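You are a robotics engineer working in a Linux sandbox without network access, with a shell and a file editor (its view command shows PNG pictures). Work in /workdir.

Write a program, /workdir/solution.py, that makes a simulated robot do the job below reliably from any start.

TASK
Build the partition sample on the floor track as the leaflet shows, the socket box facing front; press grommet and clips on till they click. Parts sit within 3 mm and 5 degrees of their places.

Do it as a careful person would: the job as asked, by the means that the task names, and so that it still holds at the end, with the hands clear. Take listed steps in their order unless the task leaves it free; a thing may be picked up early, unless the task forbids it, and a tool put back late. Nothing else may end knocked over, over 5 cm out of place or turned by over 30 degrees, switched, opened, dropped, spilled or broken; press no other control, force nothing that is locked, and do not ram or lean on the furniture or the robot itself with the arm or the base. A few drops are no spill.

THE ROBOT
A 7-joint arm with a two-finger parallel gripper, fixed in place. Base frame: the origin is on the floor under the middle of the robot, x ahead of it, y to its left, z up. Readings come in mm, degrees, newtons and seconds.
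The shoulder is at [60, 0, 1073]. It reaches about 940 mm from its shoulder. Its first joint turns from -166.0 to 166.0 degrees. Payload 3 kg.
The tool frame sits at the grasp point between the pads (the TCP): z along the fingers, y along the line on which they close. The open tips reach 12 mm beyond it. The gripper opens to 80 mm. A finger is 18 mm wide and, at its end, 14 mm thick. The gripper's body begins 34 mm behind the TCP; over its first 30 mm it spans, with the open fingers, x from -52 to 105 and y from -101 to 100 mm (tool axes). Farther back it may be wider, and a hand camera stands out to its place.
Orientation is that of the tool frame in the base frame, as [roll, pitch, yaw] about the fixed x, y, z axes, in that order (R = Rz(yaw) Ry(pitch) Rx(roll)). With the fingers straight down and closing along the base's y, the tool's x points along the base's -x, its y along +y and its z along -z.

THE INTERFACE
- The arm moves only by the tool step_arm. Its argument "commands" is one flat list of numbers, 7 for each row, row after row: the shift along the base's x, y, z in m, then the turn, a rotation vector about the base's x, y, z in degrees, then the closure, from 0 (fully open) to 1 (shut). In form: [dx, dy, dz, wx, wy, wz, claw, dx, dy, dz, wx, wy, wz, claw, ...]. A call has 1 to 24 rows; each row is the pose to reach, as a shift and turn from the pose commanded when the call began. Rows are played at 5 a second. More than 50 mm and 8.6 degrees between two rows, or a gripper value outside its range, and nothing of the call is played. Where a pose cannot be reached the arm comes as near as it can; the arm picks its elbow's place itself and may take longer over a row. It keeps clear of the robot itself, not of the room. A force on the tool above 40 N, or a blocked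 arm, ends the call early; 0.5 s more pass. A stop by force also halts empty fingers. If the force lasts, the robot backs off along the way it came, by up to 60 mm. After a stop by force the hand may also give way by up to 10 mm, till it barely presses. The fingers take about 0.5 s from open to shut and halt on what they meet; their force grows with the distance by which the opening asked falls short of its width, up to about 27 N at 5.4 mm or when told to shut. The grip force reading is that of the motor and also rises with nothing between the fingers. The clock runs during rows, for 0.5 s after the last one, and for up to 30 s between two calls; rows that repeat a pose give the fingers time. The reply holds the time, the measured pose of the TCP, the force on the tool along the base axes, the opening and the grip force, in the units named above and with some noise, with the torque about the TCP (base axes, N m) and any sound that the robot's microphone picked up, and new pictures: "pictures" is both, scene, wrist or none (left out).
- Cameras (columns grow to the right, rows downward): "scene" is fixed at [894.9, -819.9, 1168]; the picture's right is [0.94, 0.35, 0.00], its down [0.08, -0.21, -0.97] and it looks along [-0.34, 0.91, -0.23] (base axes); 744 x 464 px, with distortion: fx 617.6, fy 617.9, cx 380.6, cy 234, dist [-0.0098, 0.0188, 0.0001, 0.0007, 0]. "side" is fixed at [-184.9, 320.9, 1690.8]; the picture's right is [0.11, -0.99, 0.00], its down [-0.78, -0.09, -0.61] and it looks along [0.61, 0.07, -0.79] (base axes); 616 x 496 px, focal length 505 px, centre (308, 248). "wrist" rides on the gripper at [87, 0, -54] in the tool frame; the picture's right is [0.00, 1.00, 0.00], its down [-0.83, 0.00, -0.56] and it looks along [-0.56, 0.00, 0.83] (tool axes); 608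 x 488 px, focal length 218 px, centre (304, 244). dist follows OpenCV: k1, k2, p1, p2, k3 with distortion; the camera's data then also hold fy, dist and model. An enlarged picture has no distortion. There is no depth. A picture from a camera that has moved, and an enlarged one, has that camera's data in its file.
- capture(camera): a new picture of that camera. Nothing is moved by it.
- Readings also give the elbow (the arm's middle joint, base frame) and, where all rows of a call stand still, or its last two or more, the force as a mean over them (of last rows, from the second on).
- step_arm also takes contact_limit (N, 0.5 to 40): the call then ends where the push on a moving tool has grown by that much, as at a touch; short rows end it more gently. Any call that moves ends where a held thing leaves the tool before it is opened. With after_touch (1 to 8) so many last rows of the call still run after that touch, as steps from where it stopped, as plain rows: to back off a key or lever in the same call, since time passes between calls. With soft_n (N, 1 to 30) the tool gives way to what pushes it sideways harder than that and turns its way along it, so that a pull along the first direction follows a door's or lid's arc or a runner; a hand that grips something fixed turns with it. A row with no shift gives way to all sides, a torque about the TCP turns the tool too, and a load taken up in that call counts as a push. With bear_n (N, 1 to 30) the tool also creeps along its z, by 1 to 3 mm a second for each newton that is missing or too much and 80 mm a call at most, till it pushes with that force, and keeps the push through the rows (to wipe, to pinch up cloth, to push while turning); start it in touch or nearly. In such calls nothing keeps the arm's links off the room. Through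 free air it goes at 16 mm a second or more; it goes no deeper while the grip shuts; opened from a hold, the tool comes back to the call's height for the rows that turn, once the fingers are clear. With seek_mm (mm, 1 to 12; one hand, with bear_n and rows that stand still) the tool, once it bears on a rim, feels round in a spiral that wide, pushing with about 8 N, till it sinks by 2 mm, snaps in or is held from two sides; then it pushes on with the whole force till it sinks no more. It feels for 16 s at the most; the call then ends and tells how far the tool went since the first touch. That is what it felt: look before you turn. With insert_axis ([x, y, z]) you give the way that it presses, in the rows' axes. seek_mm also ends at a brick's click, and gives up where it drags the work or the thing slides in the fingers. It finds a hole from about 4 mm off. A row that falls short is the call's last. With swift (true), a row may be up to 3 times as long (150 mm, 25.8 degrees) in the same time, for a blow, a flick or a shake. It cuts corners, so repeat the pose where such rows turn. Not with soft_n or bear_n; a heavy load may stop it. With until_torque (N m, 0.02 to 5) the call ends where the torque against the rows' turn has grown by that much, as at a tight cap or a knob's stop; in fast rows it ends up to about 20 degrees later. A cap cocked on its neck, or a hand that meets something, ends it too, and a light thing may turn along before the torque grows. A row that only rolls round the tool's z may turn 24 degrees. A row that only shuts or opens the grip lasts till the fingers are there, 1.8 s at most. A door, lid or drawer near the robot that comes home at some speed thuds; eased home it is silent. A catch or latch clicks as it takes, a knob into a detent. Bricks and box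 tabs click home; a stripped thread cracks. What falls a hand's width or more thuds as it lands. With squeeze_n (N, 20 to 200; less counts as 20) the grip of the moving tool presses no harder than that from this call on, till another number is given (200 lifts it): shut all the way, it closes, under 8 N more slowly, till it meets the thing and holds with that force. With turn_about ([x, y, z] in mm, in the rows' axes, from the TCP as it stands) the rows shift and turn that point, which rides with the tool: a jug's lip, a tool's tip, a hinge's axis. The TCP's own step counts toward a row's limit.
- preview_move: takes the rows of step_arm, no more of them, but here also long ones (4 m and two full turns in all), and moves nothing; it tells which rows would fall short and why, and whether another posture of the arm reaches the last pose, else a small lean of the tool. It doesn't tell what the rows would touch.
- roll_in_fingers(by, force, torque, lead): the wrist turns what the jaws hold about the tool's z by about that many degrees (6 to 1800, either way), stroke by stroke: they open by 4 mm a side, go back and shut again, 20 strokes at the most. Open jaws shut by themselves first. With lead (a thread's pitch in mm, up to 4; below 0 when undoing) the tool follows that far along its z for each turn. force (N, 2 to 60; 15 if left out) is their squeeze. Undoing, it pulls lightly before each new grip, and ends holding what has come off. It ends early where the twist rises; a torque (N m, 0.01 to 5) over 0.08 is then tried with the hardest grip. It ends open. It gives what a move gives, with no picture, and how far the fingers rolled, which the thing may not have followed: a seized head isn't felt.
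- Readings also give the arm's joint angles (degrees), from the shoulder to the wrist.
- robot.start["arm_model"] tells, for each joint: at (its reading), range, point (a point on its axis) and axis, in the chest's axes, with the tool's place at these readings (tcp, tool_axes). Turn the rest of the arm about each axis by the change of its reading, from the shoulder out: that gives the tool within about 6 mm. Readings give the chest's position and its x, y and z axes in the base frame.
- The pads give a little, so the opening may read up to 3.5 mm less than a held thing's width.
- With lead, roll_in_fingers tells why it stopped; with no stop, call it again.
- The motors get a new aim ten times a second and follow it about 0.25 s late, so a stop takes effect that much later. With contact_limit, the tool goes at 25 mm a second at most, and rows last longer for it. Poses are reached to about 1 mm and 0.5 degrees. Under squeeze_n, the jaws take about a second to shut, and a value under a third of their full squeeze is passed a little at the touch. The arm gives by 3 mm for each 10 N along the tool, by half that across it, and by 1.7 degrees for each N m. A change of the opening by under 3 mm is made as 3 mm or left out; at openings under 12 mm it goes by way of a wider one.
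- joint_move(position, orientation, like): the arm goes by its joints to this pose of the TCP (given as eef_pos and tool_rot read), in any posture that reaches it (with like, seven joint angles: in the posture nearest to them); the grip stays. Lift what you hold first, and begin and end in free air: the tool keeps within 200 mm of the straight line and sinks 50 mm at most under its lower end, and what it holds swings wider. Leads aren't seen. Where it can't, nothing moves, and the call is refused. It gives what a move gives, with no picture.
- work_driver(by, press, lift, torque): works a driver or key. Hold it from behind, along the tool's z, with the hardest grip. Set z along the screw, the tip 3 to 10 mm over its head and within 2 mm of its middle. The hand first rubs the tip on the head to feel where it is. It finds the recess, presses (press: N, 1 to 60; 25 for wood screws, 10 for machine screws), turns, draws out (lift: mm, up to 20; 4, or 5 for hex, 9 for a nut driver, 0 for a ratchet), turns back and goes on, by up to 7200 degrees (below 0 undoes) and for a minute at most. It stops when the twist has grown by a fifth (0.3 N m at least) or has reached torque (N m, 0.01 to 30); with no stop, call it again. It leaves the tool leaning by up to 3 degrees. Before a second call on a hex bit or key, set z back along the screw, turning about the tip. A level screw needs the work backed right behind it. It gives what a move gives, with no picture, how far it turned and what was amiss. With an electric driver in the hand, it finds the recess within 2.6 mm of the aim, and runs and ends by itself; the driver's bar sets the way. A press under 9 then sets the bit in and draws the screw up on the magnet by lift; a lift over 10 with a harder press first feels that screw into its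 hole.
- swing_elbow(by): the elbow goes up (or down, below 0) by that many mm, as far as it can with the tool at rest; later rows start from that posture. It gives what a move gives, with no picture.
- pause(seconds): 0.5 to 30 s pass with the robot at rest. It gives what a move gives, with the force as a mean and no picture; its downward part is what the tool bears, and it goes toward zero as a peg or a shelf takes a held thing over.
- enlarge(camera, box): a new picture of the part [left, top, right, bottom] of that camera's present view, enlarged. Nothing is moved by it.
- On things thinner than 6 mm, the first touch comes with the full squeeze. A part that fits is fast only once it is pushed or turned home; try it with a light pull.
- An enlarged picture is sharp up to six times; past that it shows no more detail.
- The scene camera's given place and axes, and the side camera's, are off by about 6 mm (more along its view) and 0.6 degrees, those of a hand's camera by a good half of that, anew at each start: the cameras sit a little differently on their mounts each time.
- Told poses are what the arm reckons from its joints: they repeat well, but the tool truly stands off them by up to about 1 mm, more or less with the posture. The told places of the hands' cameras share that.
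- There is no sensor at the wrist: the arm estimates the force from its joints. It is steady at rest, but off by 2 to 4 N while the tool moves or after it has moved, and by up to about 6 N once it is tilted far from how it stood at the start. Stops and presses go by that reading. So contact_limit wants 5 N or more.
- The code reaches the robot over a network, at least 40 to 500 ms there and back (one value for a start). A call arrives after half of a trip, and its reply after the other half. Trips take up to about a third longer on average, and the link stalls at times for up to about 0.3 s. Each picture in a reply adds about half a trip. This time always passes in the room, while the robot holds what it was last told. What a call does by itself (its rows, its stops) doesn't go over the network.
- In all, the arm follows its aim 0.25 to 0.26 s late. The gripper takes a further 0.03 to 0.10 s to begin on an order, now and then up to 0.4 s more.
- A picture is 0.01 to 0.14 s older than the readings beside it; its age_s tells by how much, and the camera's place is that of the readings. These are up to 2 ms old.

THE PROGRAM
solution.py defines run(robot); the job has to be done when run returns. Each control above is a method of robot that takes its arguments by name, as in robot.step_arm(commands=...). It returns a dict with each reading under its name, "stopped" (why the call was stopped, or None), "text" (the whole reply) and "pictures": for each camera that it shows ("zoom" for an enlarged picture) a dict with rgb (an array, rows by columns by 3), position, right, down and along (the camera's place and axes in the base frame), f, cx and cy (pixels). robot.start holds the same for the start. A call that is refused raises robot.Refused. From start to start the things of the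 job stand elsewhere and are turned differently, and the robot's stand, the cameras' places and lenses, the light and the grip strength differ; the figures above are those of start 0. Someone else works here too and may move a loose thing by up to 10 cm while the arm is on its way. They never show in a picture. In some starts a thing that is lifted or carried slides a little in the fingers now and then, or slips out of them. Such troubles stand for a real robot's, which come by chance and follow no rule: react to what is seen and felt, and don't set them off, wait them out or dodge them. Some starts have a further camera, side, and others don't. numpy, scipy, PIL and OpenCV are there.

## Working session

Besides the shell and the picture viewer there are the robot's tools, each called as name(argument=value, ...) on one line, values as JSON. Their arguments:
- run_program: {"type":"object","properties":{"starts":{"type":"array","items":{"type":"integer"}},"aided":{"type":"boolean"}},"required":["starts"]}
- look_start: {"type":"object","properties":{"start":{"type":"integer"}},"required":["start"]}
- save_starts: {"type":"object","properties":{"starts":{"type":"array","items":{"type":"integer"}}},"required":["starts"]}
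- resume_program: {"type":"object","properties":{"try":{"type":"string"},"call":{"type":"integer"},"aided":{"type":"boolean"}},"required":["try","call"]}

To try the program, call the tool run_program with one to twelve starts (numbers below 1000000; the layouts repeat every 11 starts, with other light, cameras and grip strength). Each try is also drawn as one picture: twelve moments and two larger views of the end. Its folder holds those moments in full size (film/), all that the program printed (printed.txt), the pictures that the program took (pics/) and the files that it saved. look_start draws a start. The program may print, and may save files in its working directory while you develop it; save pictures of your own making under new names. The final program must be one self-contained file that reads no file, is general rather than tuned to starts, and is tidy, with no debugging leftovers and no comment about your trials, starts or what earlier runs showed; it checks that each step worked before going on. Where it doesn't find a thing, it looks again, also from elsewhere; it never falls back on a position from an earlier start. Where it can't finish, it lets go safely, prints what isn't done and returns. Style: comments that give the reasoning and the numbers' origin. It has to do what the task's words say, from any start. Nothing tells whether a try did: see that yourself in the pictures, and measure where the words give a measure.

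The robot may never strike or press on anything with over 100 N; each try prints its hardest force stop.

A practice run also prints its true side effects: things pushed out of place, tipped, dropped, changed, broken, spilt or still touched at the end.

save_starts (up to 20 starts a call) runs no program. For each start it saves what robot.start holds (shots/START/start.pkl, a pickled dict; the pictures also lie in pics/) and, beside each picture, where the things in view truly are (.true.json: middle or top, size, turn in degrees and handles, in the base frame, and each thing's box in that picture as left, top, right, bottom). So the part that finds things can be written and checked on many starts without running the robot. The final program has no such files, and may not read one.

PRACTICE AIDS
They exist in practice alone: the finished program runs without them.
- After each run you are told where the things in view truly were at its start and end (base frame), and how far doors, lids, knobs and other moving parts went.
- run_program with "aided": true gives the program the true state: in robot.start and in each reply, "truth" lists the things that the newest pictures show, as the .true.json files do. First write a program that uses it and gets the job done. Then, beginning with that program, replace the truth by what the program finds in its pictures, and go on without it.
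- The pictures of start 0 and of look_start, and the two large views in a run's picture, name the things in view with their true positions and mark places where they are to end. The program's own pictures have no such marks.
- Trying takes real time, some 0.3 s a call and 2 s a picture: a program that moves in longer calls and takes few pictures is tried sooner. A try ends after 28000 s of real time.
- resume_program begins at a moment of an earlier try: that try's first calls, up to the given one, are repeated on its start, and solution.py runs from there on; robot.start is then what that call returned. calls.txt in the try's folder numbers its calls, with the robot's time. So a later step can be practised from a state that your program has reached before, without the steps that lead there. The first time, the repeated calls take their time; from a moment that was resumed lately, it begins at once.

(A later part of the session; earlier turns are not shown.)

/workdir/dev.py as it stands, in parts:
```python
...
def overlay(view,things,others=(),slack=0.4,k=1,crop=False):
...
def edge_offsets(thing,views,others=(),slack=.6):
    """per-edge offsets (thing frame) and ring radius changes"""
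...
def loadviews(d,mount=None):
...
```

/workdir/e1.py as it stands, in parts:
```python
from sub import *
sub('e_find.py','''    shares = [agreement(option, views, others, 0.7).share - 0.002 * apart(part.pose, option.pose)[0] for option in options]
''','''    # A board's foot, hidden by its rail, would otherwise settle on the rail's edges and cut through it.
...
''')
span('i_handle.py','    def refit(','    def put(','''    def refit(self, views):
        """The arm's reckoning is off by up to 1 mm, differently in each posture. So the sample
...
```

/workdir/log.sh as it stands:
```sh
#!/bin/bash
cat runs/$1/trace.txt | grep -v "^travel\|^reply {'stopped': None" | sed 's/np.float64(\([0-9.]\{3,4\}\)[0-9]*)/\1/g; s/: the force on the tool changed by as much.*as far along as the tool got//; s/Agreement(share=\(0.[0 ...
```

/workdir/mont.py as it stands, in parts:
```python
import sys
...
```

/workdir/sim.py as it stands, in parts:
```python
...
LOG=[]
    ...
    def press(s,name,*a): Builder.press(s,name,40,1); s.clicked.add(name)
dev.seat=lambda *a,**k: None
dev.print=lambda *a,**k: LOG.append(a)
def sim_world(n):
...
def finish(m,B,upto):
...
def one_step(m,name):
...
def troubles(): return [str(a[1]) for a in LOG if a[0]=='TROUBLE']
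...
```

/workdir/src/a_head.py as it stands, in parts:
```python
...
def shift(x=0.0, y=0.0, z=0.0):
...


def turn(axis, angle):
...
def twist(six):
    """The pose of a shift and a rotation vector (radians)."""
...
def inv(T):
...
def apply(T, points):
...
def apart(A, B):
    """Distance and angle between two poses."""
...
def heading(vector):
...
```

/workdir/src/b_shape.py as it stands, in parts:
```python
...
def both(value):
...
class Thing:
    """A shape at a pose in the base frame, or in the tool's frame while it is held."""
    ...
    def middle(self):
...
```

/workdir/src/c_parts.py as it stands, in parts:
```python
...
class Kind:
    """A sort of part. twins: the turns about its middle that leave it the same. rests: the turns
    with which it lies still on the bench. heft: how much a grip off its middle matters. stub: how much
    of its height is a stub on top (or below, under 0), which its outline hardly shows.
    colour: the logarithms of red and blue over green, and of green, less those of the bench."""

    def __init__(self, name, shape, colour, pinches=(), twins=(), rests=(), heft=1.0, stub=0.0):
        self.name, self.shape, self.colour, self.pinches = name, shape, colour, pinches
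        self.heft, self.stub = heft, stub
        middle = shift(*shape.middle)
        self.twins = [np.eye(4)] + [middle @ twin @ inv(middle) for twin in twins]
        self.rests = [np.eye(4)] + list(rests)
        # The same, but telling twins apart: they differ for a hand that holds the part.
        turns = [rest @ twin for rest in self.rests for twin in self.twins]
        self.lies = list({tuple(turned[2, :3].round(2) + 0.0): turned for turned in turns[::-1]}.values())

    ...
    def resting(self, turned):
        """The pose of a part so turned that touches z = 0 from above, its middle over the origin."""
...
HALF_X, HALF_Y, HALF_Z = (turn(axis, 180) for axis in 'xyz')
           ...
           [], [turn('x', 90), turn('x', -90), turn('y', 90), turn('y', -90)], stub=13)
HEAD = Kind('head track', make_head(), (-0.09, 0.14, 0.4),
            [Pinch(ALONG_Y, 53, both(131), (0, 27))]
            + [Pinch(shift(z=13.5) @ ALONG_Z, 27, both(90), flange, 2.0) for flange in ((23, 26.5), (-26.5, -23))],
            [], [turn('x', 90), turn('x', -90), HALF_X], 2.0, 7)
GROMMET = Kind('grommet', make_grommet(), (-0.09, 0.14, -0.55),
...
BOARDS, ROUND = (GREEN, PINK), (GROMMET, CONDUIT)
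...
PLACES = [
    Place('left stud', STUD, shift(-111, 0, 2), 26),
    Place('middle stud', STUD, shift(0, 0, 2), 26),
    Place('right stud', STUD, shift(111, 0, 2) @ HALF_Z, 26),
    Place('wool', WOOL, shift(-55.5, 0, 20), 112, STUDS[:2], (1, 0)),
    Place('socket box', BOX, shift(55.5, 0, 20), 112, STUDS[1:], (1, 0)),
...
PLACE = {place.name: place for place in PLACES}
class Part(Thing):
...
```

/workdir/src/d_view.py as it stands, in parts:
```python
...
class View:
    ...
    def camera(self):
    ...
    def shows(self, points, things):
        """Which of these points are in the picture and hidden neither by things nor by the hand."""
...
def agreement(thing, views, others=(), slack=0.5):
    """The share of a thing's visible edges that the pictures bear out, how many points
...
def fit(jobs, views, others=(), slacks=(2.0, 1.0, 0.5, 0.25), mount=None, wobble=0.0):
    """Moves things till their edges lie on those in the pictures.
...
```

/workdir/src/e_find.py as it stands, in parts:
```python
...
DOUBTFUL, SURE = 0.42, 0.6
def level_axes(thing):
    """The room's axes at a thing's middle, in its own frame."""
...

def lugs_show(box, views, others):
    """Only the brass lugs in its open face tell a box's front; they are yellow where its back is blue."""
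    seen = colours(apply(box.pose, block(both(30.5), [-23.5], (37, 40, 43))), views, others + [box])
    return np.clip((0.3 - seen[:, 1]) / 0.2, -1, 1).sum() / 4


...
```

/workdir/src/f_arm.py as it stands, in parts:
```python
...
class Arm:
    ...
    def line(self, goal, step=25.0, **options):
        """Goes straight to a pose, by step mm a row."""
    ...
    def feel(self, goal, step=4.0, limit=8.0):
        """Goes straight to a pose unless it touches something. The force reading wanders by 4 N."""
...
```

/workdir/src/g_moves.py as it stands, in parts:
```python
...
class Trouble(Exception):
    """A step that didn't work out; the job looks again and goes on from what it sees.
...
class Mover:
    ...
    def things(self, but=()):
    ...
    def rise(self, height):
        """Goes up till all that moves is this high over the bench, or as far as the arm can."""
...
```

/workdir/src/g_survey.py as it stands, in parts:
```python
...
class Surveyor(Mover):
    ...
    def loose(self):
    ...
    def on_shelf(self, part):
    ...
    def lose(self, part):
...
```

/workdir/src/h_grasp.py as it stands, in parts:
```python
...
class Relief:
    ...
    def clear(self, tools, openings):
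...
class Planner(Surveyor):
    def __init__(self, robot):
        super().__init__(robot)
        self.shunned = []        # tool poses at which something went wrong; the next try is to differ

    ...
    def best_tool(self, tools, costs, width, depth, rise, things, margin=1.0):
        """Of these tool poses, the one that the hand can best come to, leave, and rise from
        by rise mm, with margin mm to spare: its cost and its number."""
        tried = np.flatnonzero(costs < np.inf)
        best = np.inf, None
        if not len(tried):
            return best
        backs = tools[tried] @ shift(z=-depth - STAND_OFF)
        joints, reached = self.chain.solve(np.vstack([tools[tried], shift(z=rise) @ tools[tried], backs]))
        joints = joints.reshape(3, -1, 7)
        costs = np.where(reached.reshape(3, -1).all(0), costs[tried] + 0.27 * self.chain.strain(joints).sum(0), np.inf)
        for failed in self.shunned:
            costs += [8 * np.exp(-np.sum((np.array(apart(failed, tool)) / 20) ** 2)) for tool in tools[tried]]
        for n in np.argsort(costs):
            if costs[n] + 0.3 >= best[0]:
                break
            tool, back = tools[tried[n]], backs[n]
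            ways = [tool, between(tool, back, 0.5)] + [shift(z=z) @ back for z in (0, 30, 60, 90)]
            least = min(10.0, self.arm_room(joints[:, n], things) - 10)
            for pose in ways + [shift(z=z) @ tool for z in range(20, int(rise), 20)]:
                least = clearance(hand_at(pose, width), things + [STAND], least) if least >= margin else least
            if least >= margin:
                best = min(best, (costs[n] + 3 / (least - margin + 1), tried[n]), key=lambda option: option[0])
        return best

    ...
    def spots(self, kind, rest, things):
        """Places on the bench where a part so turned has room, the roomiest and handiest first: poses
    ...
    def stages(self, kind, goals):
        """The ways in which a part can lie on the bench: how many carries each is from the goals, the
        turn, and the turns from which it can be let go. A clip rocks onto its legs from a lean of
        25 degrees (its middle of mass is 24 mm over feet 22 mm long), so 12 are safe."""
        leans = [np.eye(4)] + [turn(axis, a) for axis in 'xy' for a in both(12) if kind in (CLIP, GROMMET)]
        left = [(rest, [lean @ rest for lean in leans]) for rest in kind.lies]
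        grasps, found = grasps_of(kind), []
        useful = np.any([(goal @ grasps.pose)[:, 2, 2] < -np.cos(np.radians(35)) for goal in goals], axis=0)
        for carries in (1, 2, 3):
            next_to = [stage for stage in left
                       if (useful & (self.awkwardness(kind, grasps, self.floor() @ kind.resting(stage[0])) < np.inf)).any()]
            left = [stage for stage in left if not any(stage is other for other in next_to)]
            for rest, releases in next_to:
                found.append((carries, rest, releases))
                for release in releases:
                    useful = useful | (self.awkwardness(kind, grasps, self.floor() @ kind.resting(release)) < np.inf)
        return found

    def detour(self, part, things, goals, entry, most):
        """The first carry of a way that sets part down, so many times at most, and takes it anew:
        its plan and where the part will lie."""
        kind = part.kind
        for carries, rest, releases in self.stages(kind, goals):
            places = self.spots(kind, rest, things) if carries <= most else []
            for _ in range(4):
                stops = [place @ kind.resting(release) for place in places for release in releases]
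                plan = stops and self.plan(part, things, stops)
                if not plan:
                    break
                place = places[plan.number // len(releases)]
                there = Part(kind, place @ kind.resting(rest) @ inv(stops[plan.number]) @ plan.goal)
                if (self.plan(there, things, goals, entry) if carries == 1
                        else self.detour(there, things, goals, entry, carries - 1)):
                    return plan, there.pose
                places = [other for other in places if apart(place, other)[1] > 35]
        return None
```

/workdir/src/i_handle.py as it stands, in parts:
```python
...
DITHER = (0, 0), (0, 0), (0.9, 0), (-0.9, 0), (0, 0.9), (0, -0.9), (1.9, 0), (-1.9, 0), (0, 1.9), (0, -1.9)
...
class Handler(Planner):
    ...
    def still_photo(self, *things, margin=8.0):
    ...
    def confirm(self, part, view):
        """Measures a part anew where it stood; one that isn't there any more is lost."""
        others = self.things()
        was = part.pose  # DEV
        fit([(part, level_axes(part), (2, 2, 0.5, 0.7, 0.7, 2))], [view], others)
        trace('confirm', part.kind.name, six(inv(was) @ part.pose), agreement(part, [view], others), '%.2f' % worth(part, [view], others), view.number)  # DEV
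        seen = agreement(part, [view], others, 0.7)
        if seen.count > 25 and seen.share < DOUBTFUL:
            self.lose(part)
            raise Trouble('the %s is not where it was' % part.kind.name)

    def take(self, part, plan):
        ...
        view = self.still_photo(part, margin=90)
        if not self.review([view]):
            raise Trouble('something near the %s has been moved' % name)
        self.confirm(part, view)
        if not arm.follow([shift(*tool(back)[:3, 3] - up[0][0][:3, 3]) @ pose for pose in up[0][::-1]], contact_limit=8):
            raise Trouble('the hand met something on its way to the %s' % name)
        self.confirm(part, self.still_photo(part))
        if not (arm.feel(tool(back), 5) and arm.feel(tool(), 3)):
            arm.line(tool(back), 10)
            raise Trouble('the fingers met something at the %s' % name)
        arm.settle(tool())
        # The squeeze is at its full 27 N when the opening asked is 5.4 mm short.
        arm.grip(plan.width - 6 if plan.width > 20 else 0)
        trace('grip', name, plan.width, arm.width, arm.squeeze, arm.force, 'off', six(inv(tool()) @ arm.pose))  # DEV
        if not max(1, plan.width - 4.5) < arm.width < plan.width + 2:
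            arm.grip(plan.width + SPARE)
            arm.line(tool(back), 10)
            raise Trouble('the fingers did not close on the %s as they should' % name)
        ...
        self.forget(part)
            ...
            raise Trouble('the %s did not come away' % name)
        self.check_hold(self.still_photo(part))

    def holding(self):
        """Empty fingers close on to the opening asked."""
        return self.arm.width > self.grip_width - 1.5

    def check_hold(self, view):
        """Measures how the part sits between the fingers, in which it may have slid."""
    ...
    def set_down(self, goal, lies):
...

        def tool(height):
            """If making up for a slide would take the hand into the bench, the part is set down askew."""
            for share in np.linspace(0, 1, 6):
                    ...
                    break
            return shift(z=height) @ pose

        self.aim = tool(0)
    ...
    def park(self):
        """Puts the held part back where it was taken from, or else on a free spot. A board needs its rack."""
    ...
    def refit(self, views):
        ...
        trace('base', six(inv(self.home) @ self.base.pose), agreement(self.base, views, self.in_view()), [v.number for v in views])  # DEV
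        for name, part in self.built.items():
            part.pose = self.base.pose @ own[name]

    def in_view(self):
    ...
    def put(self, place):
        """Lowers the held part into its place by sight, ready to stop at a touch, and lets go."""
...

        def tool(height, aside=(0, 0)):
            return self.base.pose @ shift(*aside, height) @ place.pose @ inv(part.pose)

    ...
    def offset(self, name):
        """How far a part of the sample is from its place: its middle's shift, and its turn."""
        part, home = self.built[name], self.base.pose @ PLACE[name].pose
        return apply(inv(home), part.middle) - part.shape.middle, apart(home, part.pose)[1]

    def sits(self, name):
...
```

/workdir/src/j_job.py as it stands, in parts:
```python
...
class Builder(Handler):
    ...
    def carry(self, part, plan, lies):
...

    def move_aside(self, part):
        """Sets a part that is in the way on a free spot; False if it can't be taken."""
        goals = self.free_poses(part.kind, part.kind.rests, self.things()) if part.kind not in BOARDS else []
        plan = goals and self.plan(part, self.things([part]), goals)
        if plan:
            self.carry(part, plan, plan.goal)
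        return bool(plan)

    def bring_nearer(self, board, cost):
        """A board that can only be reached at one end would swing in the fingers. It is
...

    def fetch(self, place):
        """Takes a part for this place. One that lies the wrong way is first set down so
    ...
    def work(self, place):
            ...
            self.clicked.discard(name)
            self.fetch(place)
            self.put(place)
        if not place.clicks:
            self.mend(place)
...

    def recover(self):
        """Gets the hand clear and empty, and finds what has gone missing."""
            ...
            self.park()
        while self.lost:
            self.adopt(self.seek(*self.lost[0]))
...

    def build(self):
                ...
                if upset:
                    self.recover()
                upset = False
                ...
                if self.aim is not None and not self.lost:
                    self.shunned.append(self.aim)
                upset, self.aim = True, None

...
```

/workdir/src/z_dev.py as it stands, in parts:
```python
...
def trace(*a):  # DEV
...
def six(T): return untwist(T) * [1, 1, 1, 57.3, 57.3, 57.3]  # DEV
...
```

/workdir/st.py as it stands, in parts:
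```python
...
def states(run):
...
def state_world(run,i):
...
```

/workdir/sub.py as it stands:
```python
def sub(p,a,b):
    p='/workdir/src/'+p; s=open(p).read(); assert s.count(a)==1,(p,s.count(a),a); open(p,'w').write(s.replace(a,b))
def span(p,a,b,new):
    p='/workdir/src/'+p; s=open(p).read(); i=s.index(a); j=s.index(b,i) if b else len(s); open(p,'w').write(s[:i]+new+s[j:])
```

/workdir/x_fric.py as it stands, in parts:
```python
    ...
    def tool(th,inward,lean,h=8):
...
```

View /workdir/v/a.png

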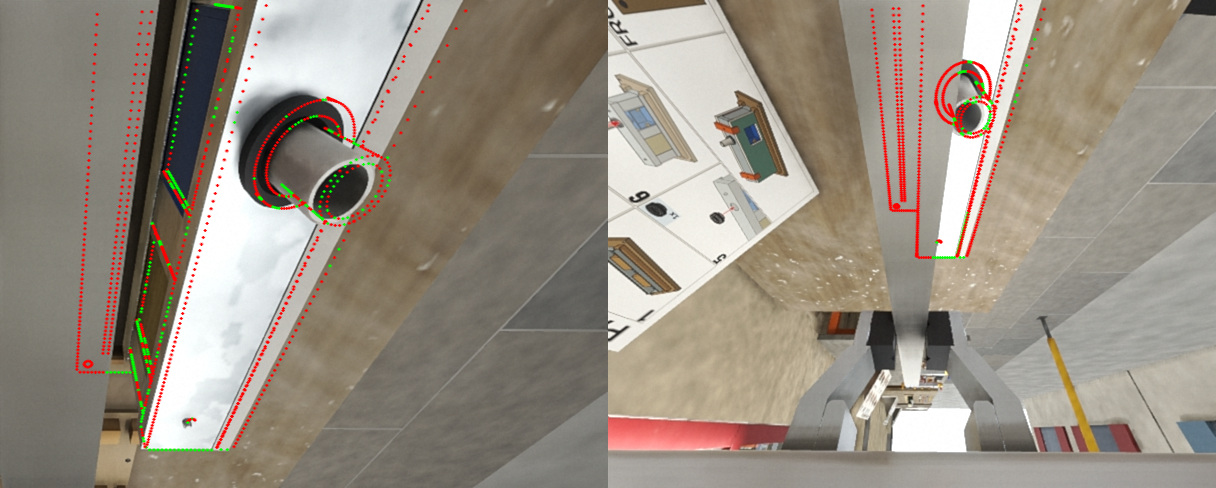

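```bash
cd /workdir && ./log.sh 024_start75 170 | sed -n '/===== head/,/===== grommet/p' | grep -v "^hunt\|^inspect\|^base\|^reply\|^ stud" | head -64; for r in 68 76; do ./log.sh 024_start$r 170 | sed -n '/===== pink/,/===== left clip/p' | grep -v "^hunt\|^inspect" | tail -14; done
```

```text
===== head track
plan head track cost 2.8 53 22.0 [ 0.88 0. 18.49]
confirm head track [-0.16 -0.03 0.36 0.07 -0.08 -0.01] A(0.97 272/272) 0.98 51
confirm head track [-0.42 1.89 0.18 -0.01 -0.09 -0.12] A(0.56 204/204) 0.57 52
grip head track 53 53.2 30.9 [-0.5 -1.4 -0.7] off [ 0.18 0.64 -0.2 0.22 -0.04 -0.11]
hold head track [ 1.71 -0.69 0.29 0. 0.08 -0.09] 0.77 83 53 53.2 2 [0.72 0.72 0.74]
hold head track [-0.05 0.73 0.3 -0. 0.06 0.17] 0.79 82 55 53.2 0 [0.77 0.77 0.72]
down head track aim [-0.01 -0.21] height 5.8 stopped in row 12 [ 0. -1.5 2.2] [-0.09 -0.21 0.04] 53.2 0
hold head track [-0.06 -0.26 -0.23 -0. 2.11 -0.06] 0.79 86 56 53.2 SLID 0 [0.72 0.72 0.69]
heights 1.3706075525523147 6.518969802704263 11.686363713101443
hold head track [-0.03 0.42 0.2 -0. 0.12 0.02] 0.78 84 57 53.2 0 [0.77 0.77 0.77]
down head track aim [-0.01 -0.21] height 6.0 stopped in row 12 [-1.3 0.1 -1. ] [-0.03 -0.19 0.11] 53.2 0
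hold head track [-0.07 0.12 -0.33 -0. 2.35 -0.03] 0.80 86 58 53.2 SLID 1 [0.72 0.72 0.71]
heights 0.4992172030640347 6.342344763102937 12.209392275838837
hold head track [ 0.01 -0.3 -0.07 0. -0.02 0.04] 0.79 86 59 53.2 2 [0.78 0.78 0.78]
down head track aim [ 0.91 -0.22] height 6.1 stopped in row 12 [-0.8 -0.8 -0.2] [-0.04 -0.29 0.28] 53.2 0
hold head track [-0.1 -0.14 -0.11 -0. 2.21 -0.05] 0.82 88 60 53.2 SLID 0 [0.75 0.75 0.72]
heights 0.599854185031603 6.403499694540694 12.230737396882077
hold head track [-0.01 -0.07 0.27 -0. 0. 0.04] 0.79 90 61 53.2 1 [0.79 0.79 0.71]
down head track aim [-0.87 -0.21] height 5.8 stopped in row 12 [-0.4 -1.5 -0.3] [ 0.12 -0.04 0.02] 53.2 0
hold head track [-0.1 0.24 -0.23 0. 2.25 -0.04] 0.78 97 62 53.2 SLID 0 [0.7 0.7 0.65]
heights 1.213573479486655 6.448407060692732 11.702436477147529
hold head track [-0.01 -0.16 -0.09 0. 0.07 0.06] 0.74 95 63 53.2 2 [0.73 0.74 0.74]
down head track aim [-0.04 0.71] height 6.0 stopped in row 12 [-1. -1.5 -0.4] [0.24 0. 0.14] 53.2 0
hold head track [-8.91 0.24 0.15 -0. 2.17 -0.05] 0.79 100 64 53.2 SLID 2 [0.65 0.65 0.67]
heights 0.4403217264122361 5.9524768615299966 11.48612740130416
hold head track [ 1.44 -0.27 0.16 0.01 0.15 -0.02] 0.81 99 65 53.2 2 [0.78 0.78 0.78]
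down head track aim [-0.07 -1.05] height 6.0 stopped in row 12 [-1.2 -1.8 -0.2] [0.26 0.07 0.25] 53.2 0
hold head track [ 1.22 -0.01 -0.3 0. 1.89 0.05] 0.74 112 66 53.2 SLID 2 [0.68 0.68 0.68]
heights 1.3908588319966952 6.297243394200634 11.220644089967436
hold head track [-0.09 0.43 -0.04 0. 0.06 -0.01] 0.72 112 67 53.2 0 [0.72 0.71 0.71]
down head track aim [ 1.85 -0.17] height 6.2 stopped in row 12 [-0.5 -1.8 0.4] [0.17 0.04 0.21] 53.2 0
hold head track [-0.29 -0.48 0.18 0. 1.94 0.02] 0.68 128 68 53.2 SLID 1 [0.62 0.62 0.61]
heights 0.3846319400553284 6.054089394291624 11.745897092083155
hold head track [ 0.12 0.07 0.07 0. 0.05 -0.01] 0.68 130 69 53.2 0 [0.67 0.67 0.67]
down head track aim [-1.94 -0.17] height 5.9 stopped in row 13 [-1.2 -2.3 -0.1] [ 0.26 -0.18 0.12] 53.2 0
hold head track [-1.01 0. -0.32 0. 2.4 0.08] 0.65 143 70 53.2 SLID 0 [0.58 0.58 0.58]
heights 0.35505712187912764 6.08410355188166 11.836166237398658
hold head track [-0.65 0.15 0.35 -0. 0.05 -0.07] 0.65 144 71 53.2 1 [0.61 0.64 0.6 ]
down head track aim [-0.06 1.66] height 6.0 stopped in row 13 [-0.9 -2.3 0.4] [ 0.39 -0.13 0.28] 53.2 0
hold head track [-0.28 -0.13 -0.13 0.01 1.93 -0.02] 0.59 170 72 53.2 SLID 0 [0.55 0.55 0.52]
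heights 0.9075178851879855 6.088785289015082 11.28902750764206
hold head track [-0.28 0.08 0.39 -0.01 0.09 -0.04] 0.62 170 73 53.2 0 [0.61 0.61 0.61]
down head track aim [-0.06 -2.29] height 5.5 stopped in row 12 [-0.3 -0.4 0.9] [ 0.05 -0.13 0.27] 53.2 0
hold head track [-3.71 0.12 0.25 -0.01 2.48 -0.09] 0.63 180 74 53.2 SLID 2 [0.44 0.41 0.56]
heights 0.8361677582451819 5.9528579438276905 11.08804521477883
TROUBLE the head track does not go in None
hold head track [-0.06 -0.03 0.25 -0.01 0.12 0.09] 0.64 180 75 53.2 2 [0.63 0.62 0.63]
hold head track [-2.47 -0.68 0.52 0.01 -0.12 -0.04] 0.62 186 76 53.2 1 [0.59 0.59 0.59]
set down [-0.17 0.29 -0.29 0.17 -0.09 -0.15] None [-0.5 -0.4 -1.2]
lies [10.99 0.26 -0.23 -0. -0. -0.07]
confirm head track [ 0.36 0.03 -0.12 0.08 -0.05 -0.01] A(0.67 255/255) 0.68 78
===== head track
plan head track cost 3.1 53 22.0 [-0.88 0. 18.49]
confirm head track [ 1.22 0.19 0.41 -0.09 0.17 -0. ] A(0.58 272/272) 0.59 79
confirm head track [ 0.57 -0.03 0.09 -0.29 0.08 0.02] A(0.70 197/197) 0.71 80
grip head track 53 53.2 31.0 [-0.6 -1. -0.4] off [ 0.3 -0.3 0.3 -0.13 0.23 -0.35]
hold head track [-0.94 -0.12 0.32 -0. -0.05 0.27] 0.60 141 81 53.2 0 [0.58 0.58 0.58]
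hold head track [ 0.71 -0.05 -0.03 -0. -0.11 -0.08] 0.59 141 83 53.2 0 [0.58 0.58 0.52]
down head track aim [0.16 0.47] height 8.4 stopped in row 11 [-0.7 -2.2 0.4] [0.28 0.06 0.27] 53.2 0
hold head track [ 8.14 -0.3 1.88 0. -3.11 -0.18] 0.64 136 84 53.2 SLID 2 [0.52 0.52 0.54]
heights 0.003056861796977728 8.02511991448068 16.092626990002373
hold head track [ 0.02 -0.08 0.12 0. -0.09 -0.02] 0.64 138 85 53.2 1 [0.64 0.64 0.64]
down head track aim [0.16 0.47] height 8.2 stopped in row 11 [-0.7 -2.1 0. ] [ 0.27 -0.27 0.12] 53.2 0
grip pink board 12.5 12.2 42.1 [ 0.6 -1.5 1.2] off [ 0.05 0.58 0.41 -0.29 0.19 0.26]
hold pink board [ 0.06 -0.88 -0.16 -0. -0.47 -0.17] 0.96 72 85 12.2 0 [0.93 0.93 0.9 ]
base [-0.5 -0.01 0.58 0.02 0.01 -0.01] A(0.79 288/609) [86]
hold pink board [ 0.05 0.24 -0.11 0. -0.12 -0.01] 0.96 70 87 12.2 2 [0.95 0.95 0.95]
base [-0.49 -0.01 0.58 0.02 0.01 -0. ] A(0.80 315/1220) [86, 87]
down pink board aim [0. 0.] height 13.0 None [-0.7 -1.8 -1.6] [ 0.22 -0.17 0.15] 12.2 1
hold pink board [-0.23 -0.03 1.15 -0. 1.7 0.29] 0.92 72 88 12.2 SLID 0 [0.82 0.8 0.81]
heights 8.07485829469013 11.899218314609858 15.723578334529593
base [-0.28 0.3 0.28 0. 0. 0.04] A(0.94 103/549) [89]
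 pink board [-0.56 0.08 0.08 -0.14 0.4 -0.15] A(0.93 127/127)
base [-0.01 -0.19 0.27 0.04 0.01 0.07] A(0.83 488/1678) [89, 90, 91]
MEASURED pink board [ 0.64 2.43 -2.12] 1.17219869212874 A(0.90 398/628) [89, 90, 91]
offset pink board [ 0.64 2.43 -2.12] 1.17219869212874
===== left clip
grip pink board 12.5 12.3 28.0 [-1.7 0. 0.2] off [-0.05 0.58 0.24 -0.09 0.02 -0.19]
hold pink board [ 0.03 -0.38 0.08 -0. -0.22 0.17] 0.96 71 93 12.3 2 [0.95 0.95 0.95]
base [-0.19 0.03 -0.17 0.01 0. 0.07] A(0.67 296/609) [94]
hold pink board [ 0.04 -0.01 0.11 -0. -0.29 -0.01] 0.94 71 95 12.3 0 [0.92 0.92 0.92]
base [-0.2 0.03 -0.17 0.01 0. 0.06] A(0.69 316/1220) [94, 95]
down pink board aim [0. 0.] height 13.1 None [-2.2 1.3 -2.8] [-0.19 0.03 -0.13] 12.3 1
hold pink board [ 0.03 -0.09 -0.34 -0. -0.18 0.03] 0.97 70 96 12.3 0 [0.96 0.96 0.96]
heights 12.481221387092887 13.463979497392515 14.446737607692135
base [-0.3 0.37 -0.35 -0.03 -0. -0.03] A(0.76 162/539) [97]
 pink board [ 0.42 -0.06 0.04 0.06 0.29 0.06] A(0.85 115/127)
base [ 0. -0.43 0.1 0. 0.03 0.02] A(0.75 453/1680) [97, 98, 99]
MEASURED pink board [-0.35 2.11 -0.77] 1.138061722062225 A(0.89 380/612) [97, 98, 99]
offset pink board [-0.35 2.11 -0.77] 1.138061722062225
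===== left clip
```

```bash
cd /workdir && ./log.sh 024_start75 150 | sed -n '/===== head/,/===== grommet/p' | grep -v "^hunt\|^inspect\|^base\|^reply\|^ stud" | tail -n +65 | grep "down\|heights\|MEAS\|offset\|TROUBLE\|press" ; ./log.sh 024_start75 150 | grep -n -i "head" | head -5; cat > t42.py <<'E'
from dev import *
V=loadviews(sys.argv[1]); ims=[V[int(k)-1].rgb for k in sys.argv[2:]]
ims=[cv2.resize(i,(500,401)) for i in ims]
for i,k in zip(ims,sys.argv[2:]): cv2.putText(i,k,(3,14),0,.5,(255,255,0))
while len(ims)%3: ims.append(ims[0]*0)
cv2.imwrite('v/a.png',cv2.cvtColor(np.vstack([np.hstack(ims[k:k+3]) for k in range(0,len(ims),3)]),cv2.COLOR_RGB2BGR))
E
python3 t42.py 024_start75 51 52 53 55 56 74
```

```text
heights -0.07583663912791394 7.8948437119339365 15.9103169689444
down head track aim [1.06 0.47] height 8.1 stopped in row 11 [-1.6 -0.5 0.4] [ 0.12 -0.05 0.28] 53.2 0
heights 1.5334003163893897 8.830368663261995 16.16523677504577
down head track aim [-0.74 0.47] height 8.7 stopped in row 11 [-1.6 -1.8 -0.9] [ 0.08 -0.1 0.32] 53.2 0
heights -0.2953028833323117 7.453755630627108 15.245634939086756
down head track aim [0.16 1.37] height 8.6 stopped in row 11 [-1.3 -2. 0.3] [ 0.11 -0.07 0.33] 53.2 0
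heights -0.10950355370906095 7.5344940261439906 15.219742541033497
down head track aim [ 0.19 -0.39] height 10.4 stopped in row 11 [-2. -1.2 -0.6] [ 0.04 -0.2 0.34] 53.2 0
heights 6.314084563708292 10.70445279481952 15.108418559525205
down head track aim [2.07 0.49] height 0.4 None [-1.4 1.4 0.9] [ 0.01 -0.12 0.12] 53.2 0
heights 0.40454551630540436 0.48171390840811823 0.5588913860302256
offset head track [0.47 0.5 1.14] 0.2737719408993177
30:hunt head track 0.92 [309.38 286.26 755.98] like 0.68
31:inspect head track 0.92 lead 7.4 []
32:found head track [309.38 286.26 755.98] 125.59427399063347 [0. 0. 1.]
161:===== head track
162:plan head track cost 2.8 53 22.0 [ 0.88 0. 18.49]
```

View /workdir/v/a.png

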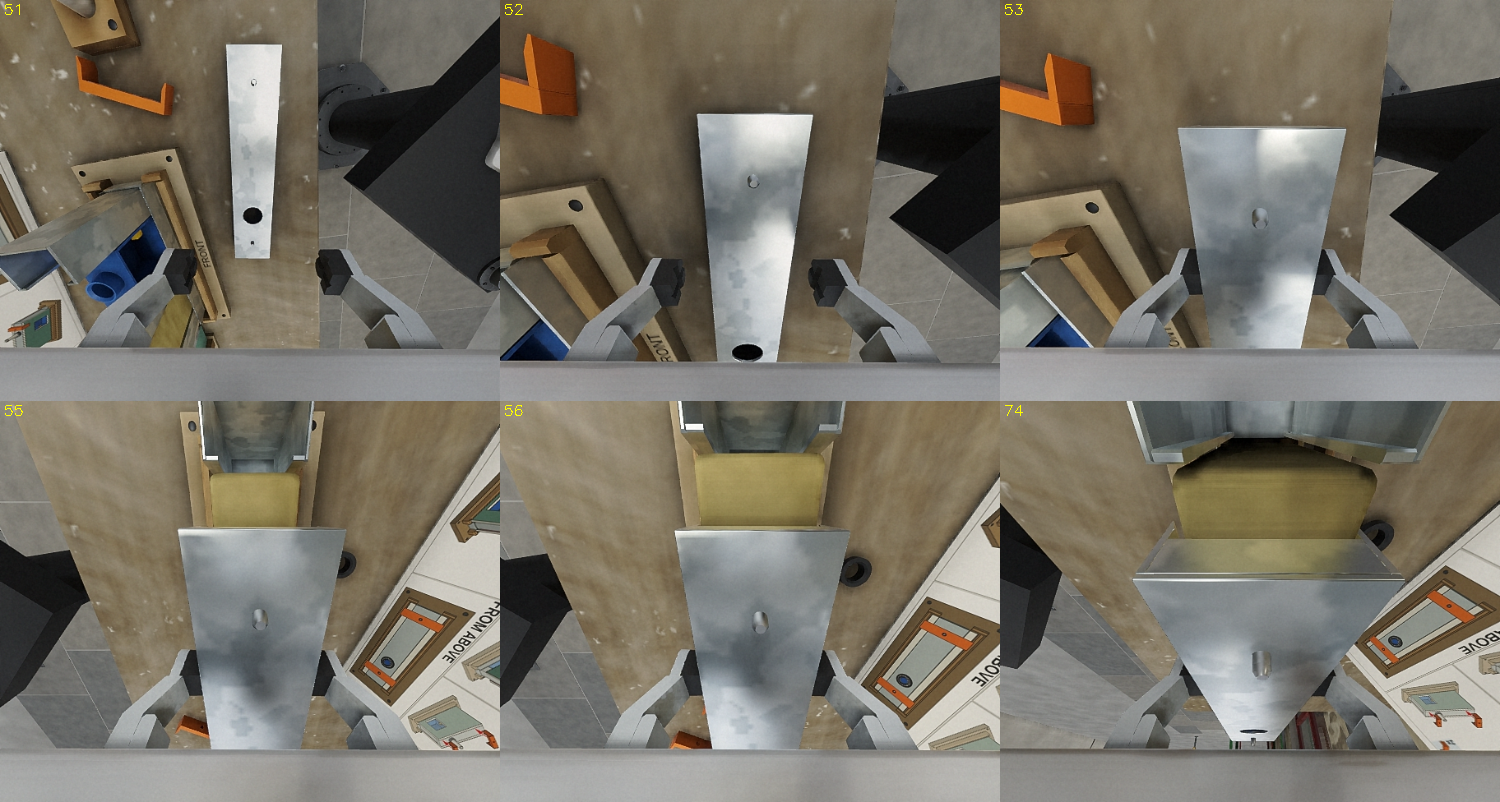

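```bash
cd /workdir && ./log.sh 024_start75 170 | sed -n '/===== left stud/,/===== head/p' | grep "offset\|^ stud\|MEAS\|^down" ; ./log.sh 024_start75 170 | sed -n '/===== head/,/===== grommet/p' | sed -n 1,14p;  cat > t43.py <<'E'
from st import *
m,S=state_world('024_start75',0); V=loadviews('024_start75')
print(states('024_start75')[0]['lost'])
for k in (51,52,53,55):
    v=V[k-1]; print(k,v.f,v.centre,v.tool[:3,3],v.tool[2,:3], apply(inv(S['home']),v.tool[:3,3]))
E
python3 t43.py
```

```text
down left stud aim [0. 0.] height 0.1 None [-0.4 -1.3 1.5] [ 0.09 -0.11 0.36] 48.1 0
 stud [-0.44 0.26 0.11 0. 0.3 -0.02] A(0.81 398/422)
offset left stud [-0.1 0.26 0.11] 0.2994166145052552
down middle stud aim [0. 0.] height 0.6 None [-1. -2.1 3.3] [-0.03 -0.14 0.29] 48.1 0
 stud [-0.85 0.06 -0.07 -0.07 0.29 0.3 ] A(0.78 404/422)
offset middle stud [-0.52 0.14 -0.08] 0.4275143387126286
down right stud aim [0. 0.] height 0.7 None [-0.4 -2.7 4.3] [ 0.18 -0.04 0.17] 48.1 0
 stud [-0.69 0.35 -0.18 -0.06 0.3 0.34] A(0.83 223/255)
offset right stud [-0.35 0.42 -0.18] 0.4579169989383821
 stud [ 0.12 0.25 -0.1 0.2 -0.11 0.48] A(0.67 198/850)
 stud [ 0.5 0.14 0.28 0.1 -0.43 -0.22] A(0.65 455/471)
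down wool aim [-0.28 0. ] height -0.1 None [-0.5 -1.7 1.7] [ 0.18 -0.24 0.23] 45.9 0
offset wool [1. 0.28 0.58] 0.2840157729899687
 stud [-0.14 -0.13 -0.16 -0.01 -0.09 -0.12] A(0.73 556/664)
 stud [ 0.36 -0.55 -0.43 -0.14 -0.29 -0.76] A(0.72 178/849)
down socket box aim [-0.11 0. ] height 0.1 None [-1.3 -1.4 0.3] [ 0.1 -0.31 0.24] 46.2 0
offset socket box [-1.22 0.49 0.43] 0.1515204592996226
===== head track
plan head track cost 2.8 53 22.0 [ 0.88 0. 18.49]
confirm head track [-0.16 -0.03 0.36 0.07 -0.08 -0.01] A(0.97 272/272) 0.98 51
confirm head track [-0.42 1.89 0.18 -0.01 -0.09 -0.12] A(0.56 204/204) 0.57 52
grip head track 53 53.2 30.9 [-0.5 -1.4 -0.7] off [ 0.18 0.64 -0.2 0.22 -0.04 -0.11]
hold head track [ 1.71 -0.69 0.29 0. 0.08 -0.09] 0.77 83 53 53.2 2 [0.72 0.72 0.74]
base [0.01 0. 0.04 0. 0. 0.01] A(0.88 12/568) [54]
hold head track [-0.05 0.73 0.3 -0. 0.06 0.17] 0.79 82 55 53.2 0 [0.77 0.77 0.72]
base [-0.03 0. 0.01 0. 0. 0.01] A(0.92 10/1149) [54, 55]
 stud [-0.07 -0.08 0.12 0.05 -0.29 0.05] A(0.78 154/593)
 stud [-0.11 -0.07 0.06 0. -0.15 -0.16] A(0.66 48/532)
reply {'stopped': "stopped in row 12"}
down head track aim [-0.01 -0.21] height 5.8 stopped in row 12 [ 0. -1.5 2.2] [-0.09 -0.21 0.04] 53.2 0
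hold head track [-0.06 -0.26 -0.23 -0. 2.11 -0.06] 0.79 86 56 53.2 SLID 0 [0.72 0.72 0.69]
[('head track', array([[  0.7 ,   0.71,   0.02, 339.93],
       [ -0.71,   0.7 ,  -0.02, 476.61],
       [ -0.03,  -0.  ,   1.  , 901.6 ],
       [  0.  ,   0.  ,   0.  ,   1.  ]]))]
51 217.6 [304. 244.] [304.5 291.2 915.2] [ 0.17 -0.   -0.99] [ 109.11 -159.17  156.96]
52 226.1 [292.  253.6] [305.8 292.  794.2] [ 0.17 -0.   -0.99] [ 109.54 -157.66   35.96]
53 217.6 [304. 244.] [307.6 284.9 794.2] [ 0.17 -0.   -0.99] [ 115.83 -161.41   35.96]
55 217.6 [304. 244.] [342.7 479.2 921.7] [ 0.17  0.   -0.99] [  3.22   0.8  163.43]
```

```bash
cd /workdir && cat > t43.py <<'E'
from st import *
m,S=state_world('024_start75',0); V=loadviews('024_start75')
for v in V: v.mount.tint=S['tint']
print('six',six(twist(S['six'])))
p=Part(HEAD,shift(309.38,286.26,755.98-17)@turn('z',125.594))
ims=[]
for k in (51,52):
    v=V[k-1]; was=p.pose
    if k==52: ims.append(overlay(v,[p],[],k=1))
    fit([(p,level_axes(p),(2,2,.5,.7,.7,2))],[v],[]); print(k,six(inv(was)@p.pose),agreement(p,[v]),'cam in part',apply(inv(p.pose),v.camera[:3,3]),'tool',apply(inv(p.pose),v.tool[:3,3]))
    edge_offsets(p,[v],slack=1.5)
    ims.append(overlay(v,[p],[],k=1))
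cv2.imwrite('v/a.png',cv2.cvtColor(np.hstack(ims),cv2.COLOR_RGB2BGR))
E
python3 t43.py
```

```text
six [-3.75  3.35 -0.39 -0.02 -0.13 -0.18]
51 [-0.18 -0.03  1.29  0.09 -0.13 -0.01] Agreement(share=0.9752953277556405, count=272, offered=272) cam in part [-66.21  -2.2  243.45] tool [  7.45   1.4  174.91]
52 [ 1.57  1.91  0.38  0.03 -0.04 -0.12] Agreement(share=0.5752830386764712, count=201, offered=201) cam in part [-68.28  -5.99 122.32] tool [ 5.52 -2.18 53.54]
```

View /workdir/v/a.png

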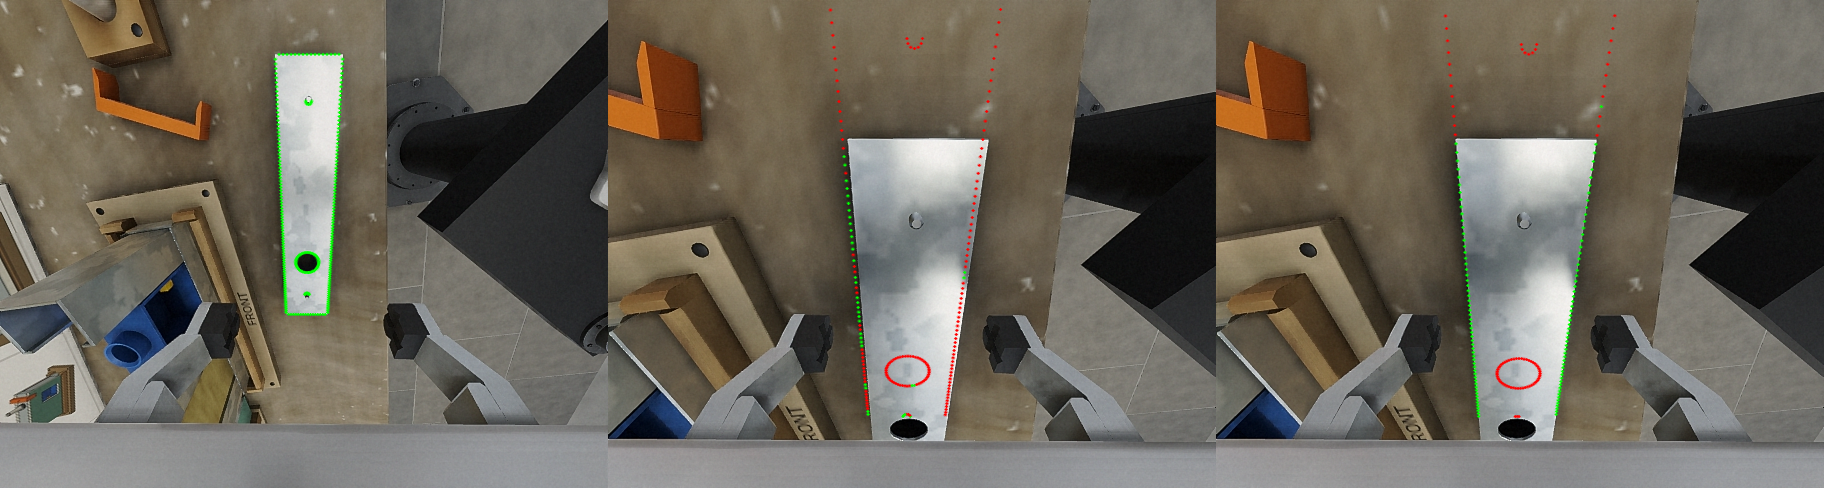

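```bash
cd /workdir && python3 - <<'E'
from sub import *
sub('e_find.py','''def lugs_show(''','''def has_slid(part, views, others):
    """A long part that has been moved along itself, by up to 100 mm, still matches with its sides."""
    axis, others = np.eye(3)[np.argmax(part.shape.high - part.shape.low)], [o for o in others if o is not part]
    if abs(part.pose[2, :3] @ axis) > 0.5:
        return False
    seen = (agreement(Thing(part.shape, part.pose @ shift(*way * axis)), views, others, 1.0) for way in range(-100, 101, 2))
    merits = [count * (share - DOUBTFUL) for share, count, _ in seen]
    trace('slide', part.kind.name, '%.0f %.0f' % (merits[50], max(merits[:49] + merits[52:]))) if max(merits[:49] + merits[52:]) > merits[50] else 0  # DEV
    return max(merits) > 1.15 * merits[50] + 10


def lugs_show(''')
sub('i_handle.py','''        if seen.count > 25 and seen.share < DOUBTFUL:
''','''        if seen.count > 25 and seen.share < DOUBTFUL or has_slid(part, [view], others):
''')
sub('i_handle.py','''        for name, part in self.built.items():
            part.pose = self.base.pose @ own[name]
''','''        if apart(self.home, self.base.pose)[0] > 1.5:        # little of it shows, and parallel edges were mixed up
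            self.base.pose = self.home
        for name, part in self.built.items():
            part.pose = self.base.pose @ own[name]
''')
sub('i_handle.py','''        """How far a part of the sample is from its place: its middle's shift, and its turn."""
        part, home = self.built[name], self.base.pose @ PLACE[name].pose
        return apply(inv(home), part.middle) - part.shape.middle, apart(home, part.pose)[1]
''','''        """How far a part of the sample is from its place: its shift, and its turn. It can't sit too low.
        A board is judged at its foot, as the clips draw its top in."""
        part, home = self.built[name], self.base.pose @ PLACE[name].pose
        point = part.shape.middle * (part.kind not in BOARDS)
        return np.maximum(apply(inv(home) @ part.pose, point) - point, (-np.inf, -np.inf, 0)), apart(home, part.pose)[1]
''')
E
cat > t44.py <<'E'
from st import *
dev.trace=print
m,S=state_world('024_start75',0); V=loadviews('024_start75')
p=Part(HEAD,shift(309.38,286.26,755.98-17)@turn('z',125.594))
for k in (51,52):
    v=V[k-1]; fit([(p,level_axes(p),(2,2,.5,.7,.7,2))],[v],[]); t=time.time(); print(k,has_slid(p,[v],m.things()),time.time()-t)
p=Part(HEAD,shift(309.38,286.26,755.98-17)@turn('z',125.594)); fit([(p,level_axes(p),(2,2,.5,.7,.7,2))],[V[50]],[]); P=p.pose
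for d in (-60,-30,-12,-6,6,12,30,60):
    p.pose=P@shift(d); fit([(p,level_axes(p),(2,2,.5,.7,.7,2))],[V[50]],[]); print(d,six(inv(P)@p.pose)[0].round(1),has_slid(p,[V[50]],[]))
E
python3 t44.py
```

```text
reply {}
51 False 0.4383201599121094
slide head track 33 74
52 True 0.3784348964691162
slide head track 42 129
-60 -63.0 True
slide head track 50 146
-30 -30.6 True
slide head track 62 149
-12 -14.4 True
-6 -0.0 False
6 0.1 False
slide head track 63 136
12 11.2 True
slide head track 51 133
30 29.0 True
slide head track 37 150
60 62.2 True
```

```bash
cd /workdir && python3 - <<'E'
from sub import *
span('h_grasp.py','    def detour(',None,'''    def moves(self, part, things, goals, most=3, avoid=()):
        """Ways to set a part down on a free spot, first those that leave it the fewest carries (most at the most)
        from the goals: that number, the plan, and the part as it will lie."""
        kind = part.kind
        for carries, rest, releases in self.stages(kind, goals):
            places = self.spots(kind, rest, things + list(avoid)) if carries <= most else []
            for _ in range(4):
                stops = [place @ kind.resting(release) for place in places for release in releases]
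                plan = stops and self.plan(part, things, stops)
                if not plan:
                    break
                place = places[plan.number // len(releases)]
                yield carries, plan, Part(kind, place @ kind.resting(rest) @ inv(stops[plan.number]) @ plan.goal)
                places = [other for other in places if apart(place, other)[1] > 35]

    def detour(self, part, things, goals, entry, most):
        """The first carry of a way that sets part down, so many times at most, and takes it anew:
        its plan and where the part will lie."""
        for carries, plan, there in self.moves(part, things, goals, most):
            if self.plan(there, things, goals, entry) if carries == 1 else self.detour(there, things, goals, entry, carries - 1):
                return plan, there.pose
        return None


''')
sub('h_grasp.py','''for rest in kind.lies]
        grasps, found''','''for rest in kind.lies] + kind.perches
        grasps, found''')
sub('h_grasp.py','''        for failed in self.shunned:
            costs += [8 * np.exp(-np.sum((np.array(apart(failed, tool)) / 20) ** 2)) for tool in tools[tried]]
''','''        for failed, penalty in self.shunned:
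            offs = np.array([np.hypot(*apart(failed, tool)) for tool in tools[tried]])
            costs[offs < 35] += penalty * np.exp(-(offs[offs < 35] / 20) ** 2)
''')
sub('h_grasp.py','''# tool poses at which something went wrong; the next try is to differ''','''# tool poses at which something went wrong, and what it costs to try there again''')
sub('c_parts.py','''of its height is a stub on top (or below, under 0), which its outline hardly shows.
''','''of its height is a stub on top (or below, under 0), which its outline hardly shows.
    perches: turns with which it can be stood up to take it anew, and those from which to let it go.
''')
sub('c_parts.py','''heft=1.0, stub=0.0):''','''heft=1.0, stub=0.0, perches=()):''')
sub('c_parts.py','''        self.heft, self.stub = heft, stub
''','''        self.heft, self.stub, self.perches = heft, stub, list(perches)
''')
sub('c_parts.py','''HEAD = Kind(''','''# On end, the head track tips over its web at 3 degrees. It is let go leaning that way, so as not to rock into it.
HEAD = Kind(''')
sub('c_parts.py','''[], [turn('x', 90), turn('x', -90), HALF_X], 2.0, 7)''','''[], [turn('x', 90), turn('x', -90), HALF_X], 2.0, 7,
            [(turn('y', 90 * s), [turn('y', 91.2 * s)]) for s in both(1)])''')
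span('j_job.py','    def move_aside(','    def bring_nearer','''    def move_aside(self, part):
        """Sets a part on a free spot, lying as handily as it can; False if it can't be taken."""
        goals = self.goals(next(place for place in PLACES if place.kind is part.kind))
        for _, plan, there in self.moves(part, self.things([part]), goals, avoid=[part]) if part.kind not in BOARDS else ():
            self.carry(part, plan, there.pose)
            return True
        return False

''')
sub('j_job.py','''                    self.shunned.append(self.aim)
''','''                    self.shunned.append((self.aim, 8))
''')
sub('i_handle.py','''            arm.line(tool(back), 10)
            raise Trouble('the fingers met something at the %s' % name)
''','''            if not arm.stopped:          # the robot refuses this pose, say because of its own body
                self.shunned.append((self.aim, np.inf))
            arm.line(tool(back), 10)
            raise Trouble('the fingers did not get to the %s' % name)
''')
sub('i_handle.py','''        def tool(height):
            """If''','''        def tool(height, aside=(0, 0)):
            """If''')
sub('i_handle.py','''            return shift(z=height) @ pose
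''','''            return shift(*goal[:2, :2] @ aside, height) @ pose
''')
sub('i_handle.py','''        self.check_hold(self.still_photo(part))
        if not (arm.feel(tool(35)) and arm.feel(tool(6))):
            raise Trouble('the %s met something as it was set down' % part.kind.name)
        arm.feel(tool(-0.3), 1.5)
''','''        # The rack and the holder leave a millimetre of play.
        for dither in DITHER[1:] if self.on_shelf(Thing(part.shape, goal)) else DITHER[:1]:
            self.check_hold(self.still_photo(part))
            if arm.feel(tool(35, dither)) and arm.feel(tool(6, dither)):
                break
            arm.line(shift(z=tool(35)[2, 3] - arm.pose[2, 3]) @ arm.pose, 8)
        else:
            raise Trouble('the %s met something as it was set down' % part.kind.name)
        arm.feel(tool(-0.3, dither), 1.5)
''')
sub('j_job.py','''            self.fetch(place)
            self.put(place)
''','''            if not self.held:
                self.fetch(place)
            self.put(place)
''')
span('j_job.py','    def recover(','        while self.lost','''    def recover(self, place):
        """Gets the hand clear and empty, and finds what has gone missing. A part that
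        can't be put down stays in the hand for another try at its place."""
        if self.held and not self.holding():
            self.lose(self.held)
        self.rise(self.tallest + 20)
        if self.held:
            self.check_hold(self.still_photo(self.held))
            try:
                self.park()
            except Trouble:
                if not (self.held and self.holding() and self.held.kind is place.kind):
                    raise
''')
sub('j_job.py','self.recover()','self.recover(place)')
E
./build.sh; sed -i 's/^dev.seat=/dev.has_slid=lambda *a: False\ndev.seat=/' sim.py; (python3 -u t35.py 13 23 > v/o1.txt 2>&1 &); python3 -u one.py d228; sleep 20; cat v/o1.txt
```

```text
d228 grommet False 8s ['there was no way to take the grommet', 'there was no way to take the grommet', 'there was no way to take the grommet', 'there was no way to take the grommet']
13 head track OK  [ -95. -202.   -1.] up [-0.    0.26 -0.96] 2 takes ['12.5', '40.7'] 14s []
```

```bash
cd /workdir && sleep 30; cat v/o1.txt; cat > t45.py <<'E'
from sim import *
n=int(sys.argv[1]); m,B=sim_world(n); finish(m,B,'head track'); p=[q for q in m.loose() if q.kind is HEAD][0]; P=p.pose
for name,rest in (('back',HALF_X),('side',turn('x',90))):
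    p.pose=shift(*p.middle[:2],m.bench)@turn('z',heading(P[:3,0]))@HEAD.resting(rest); m.takes.clear(); LOG.clear(); m.built.pop('head track',None); t=time.time(); dev.PATIENCE=3
    if name=='back': print([(c,r[2,:3].round(1)) for c,r,_ in m.stages(HEAD,m.goals(PLACE['head track']))])
    ok=one_step(m,'head track'); print(n,name,ok,'%.0fs'%(time.time()-t),troubles())
    for k in m.takes: print('     ',*k)
    p.pose=P
E
python3 -u t45.py 0 & python3 -u t45.py 7 > v/o2.txt; wait; cat v/o2.txt
```

```text
13 head track OK  [ -95. -202.   -1.] up [-0.    0.26 -0.96] 2 takes ['12.5', '40.7'] 14s []
23 head track OK  [-163. -159.   -2.] up [ 0.    0.3  -0.95] 2 takes ['16.2', '14.5'] 12s []
[(1, array([0., 0., 1.])), (1, array([1., 0., 0.])), (1, array([-1.,  0.,  0.])), (2, array([ 0.,  0., -1.])), (2, array([ 0., -1.,  0.])), (2, array([0., 1., 0.]))]
0 back True 14s []
      head track cost 12.6 w 53 d 22 at [ 7.2 -0.   3.3] tilt 35/54 camz 0.57 r 424
      head track cost 28.6 w 53 d 16 at [131.2   0.    8.3] tilt 30/60 camz -0.50 r 543
0 side True 5s []
      head track cost 17.7 w 27 d 16 at [-3.5 28.9 13.5] tilt 40/50 camz 0.64 r 431
      head track cost 14.0 w 53 d 22 at [49.4 -0.  23. ] tilt 55/35 camz 0.82 r 536
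[(1, array([0., 0., 1.])), (1, array([1., 0., 0.])), (1, array([-1.,  0.,  0.])), (2, array([ 0.,  0., -1.])), (2, array([ 0., -1.,  0.])), (2, array([0., 1., 0.]))]
7 back True 20s []
      head track cost 12.3 w 53 d 22 at [3.7 0.  3.5] tilt 35/54 camz 0.57 r 272
      head track cost 20.0 w 53 d 22 at [-82.3   0.   26.4] tilt 40/50 camz -0.64 r 562
7 side True 9s []
      head track cost 17.5 w 27 d 16 at [ 3.5 28.9 13.5] tilt 40/50 camz 0.64 r 275
      head track cost 10.2 w 53 d 22 at [-4.9  0.  21.9] tilt 60/30 camz -0.87 r 528
```

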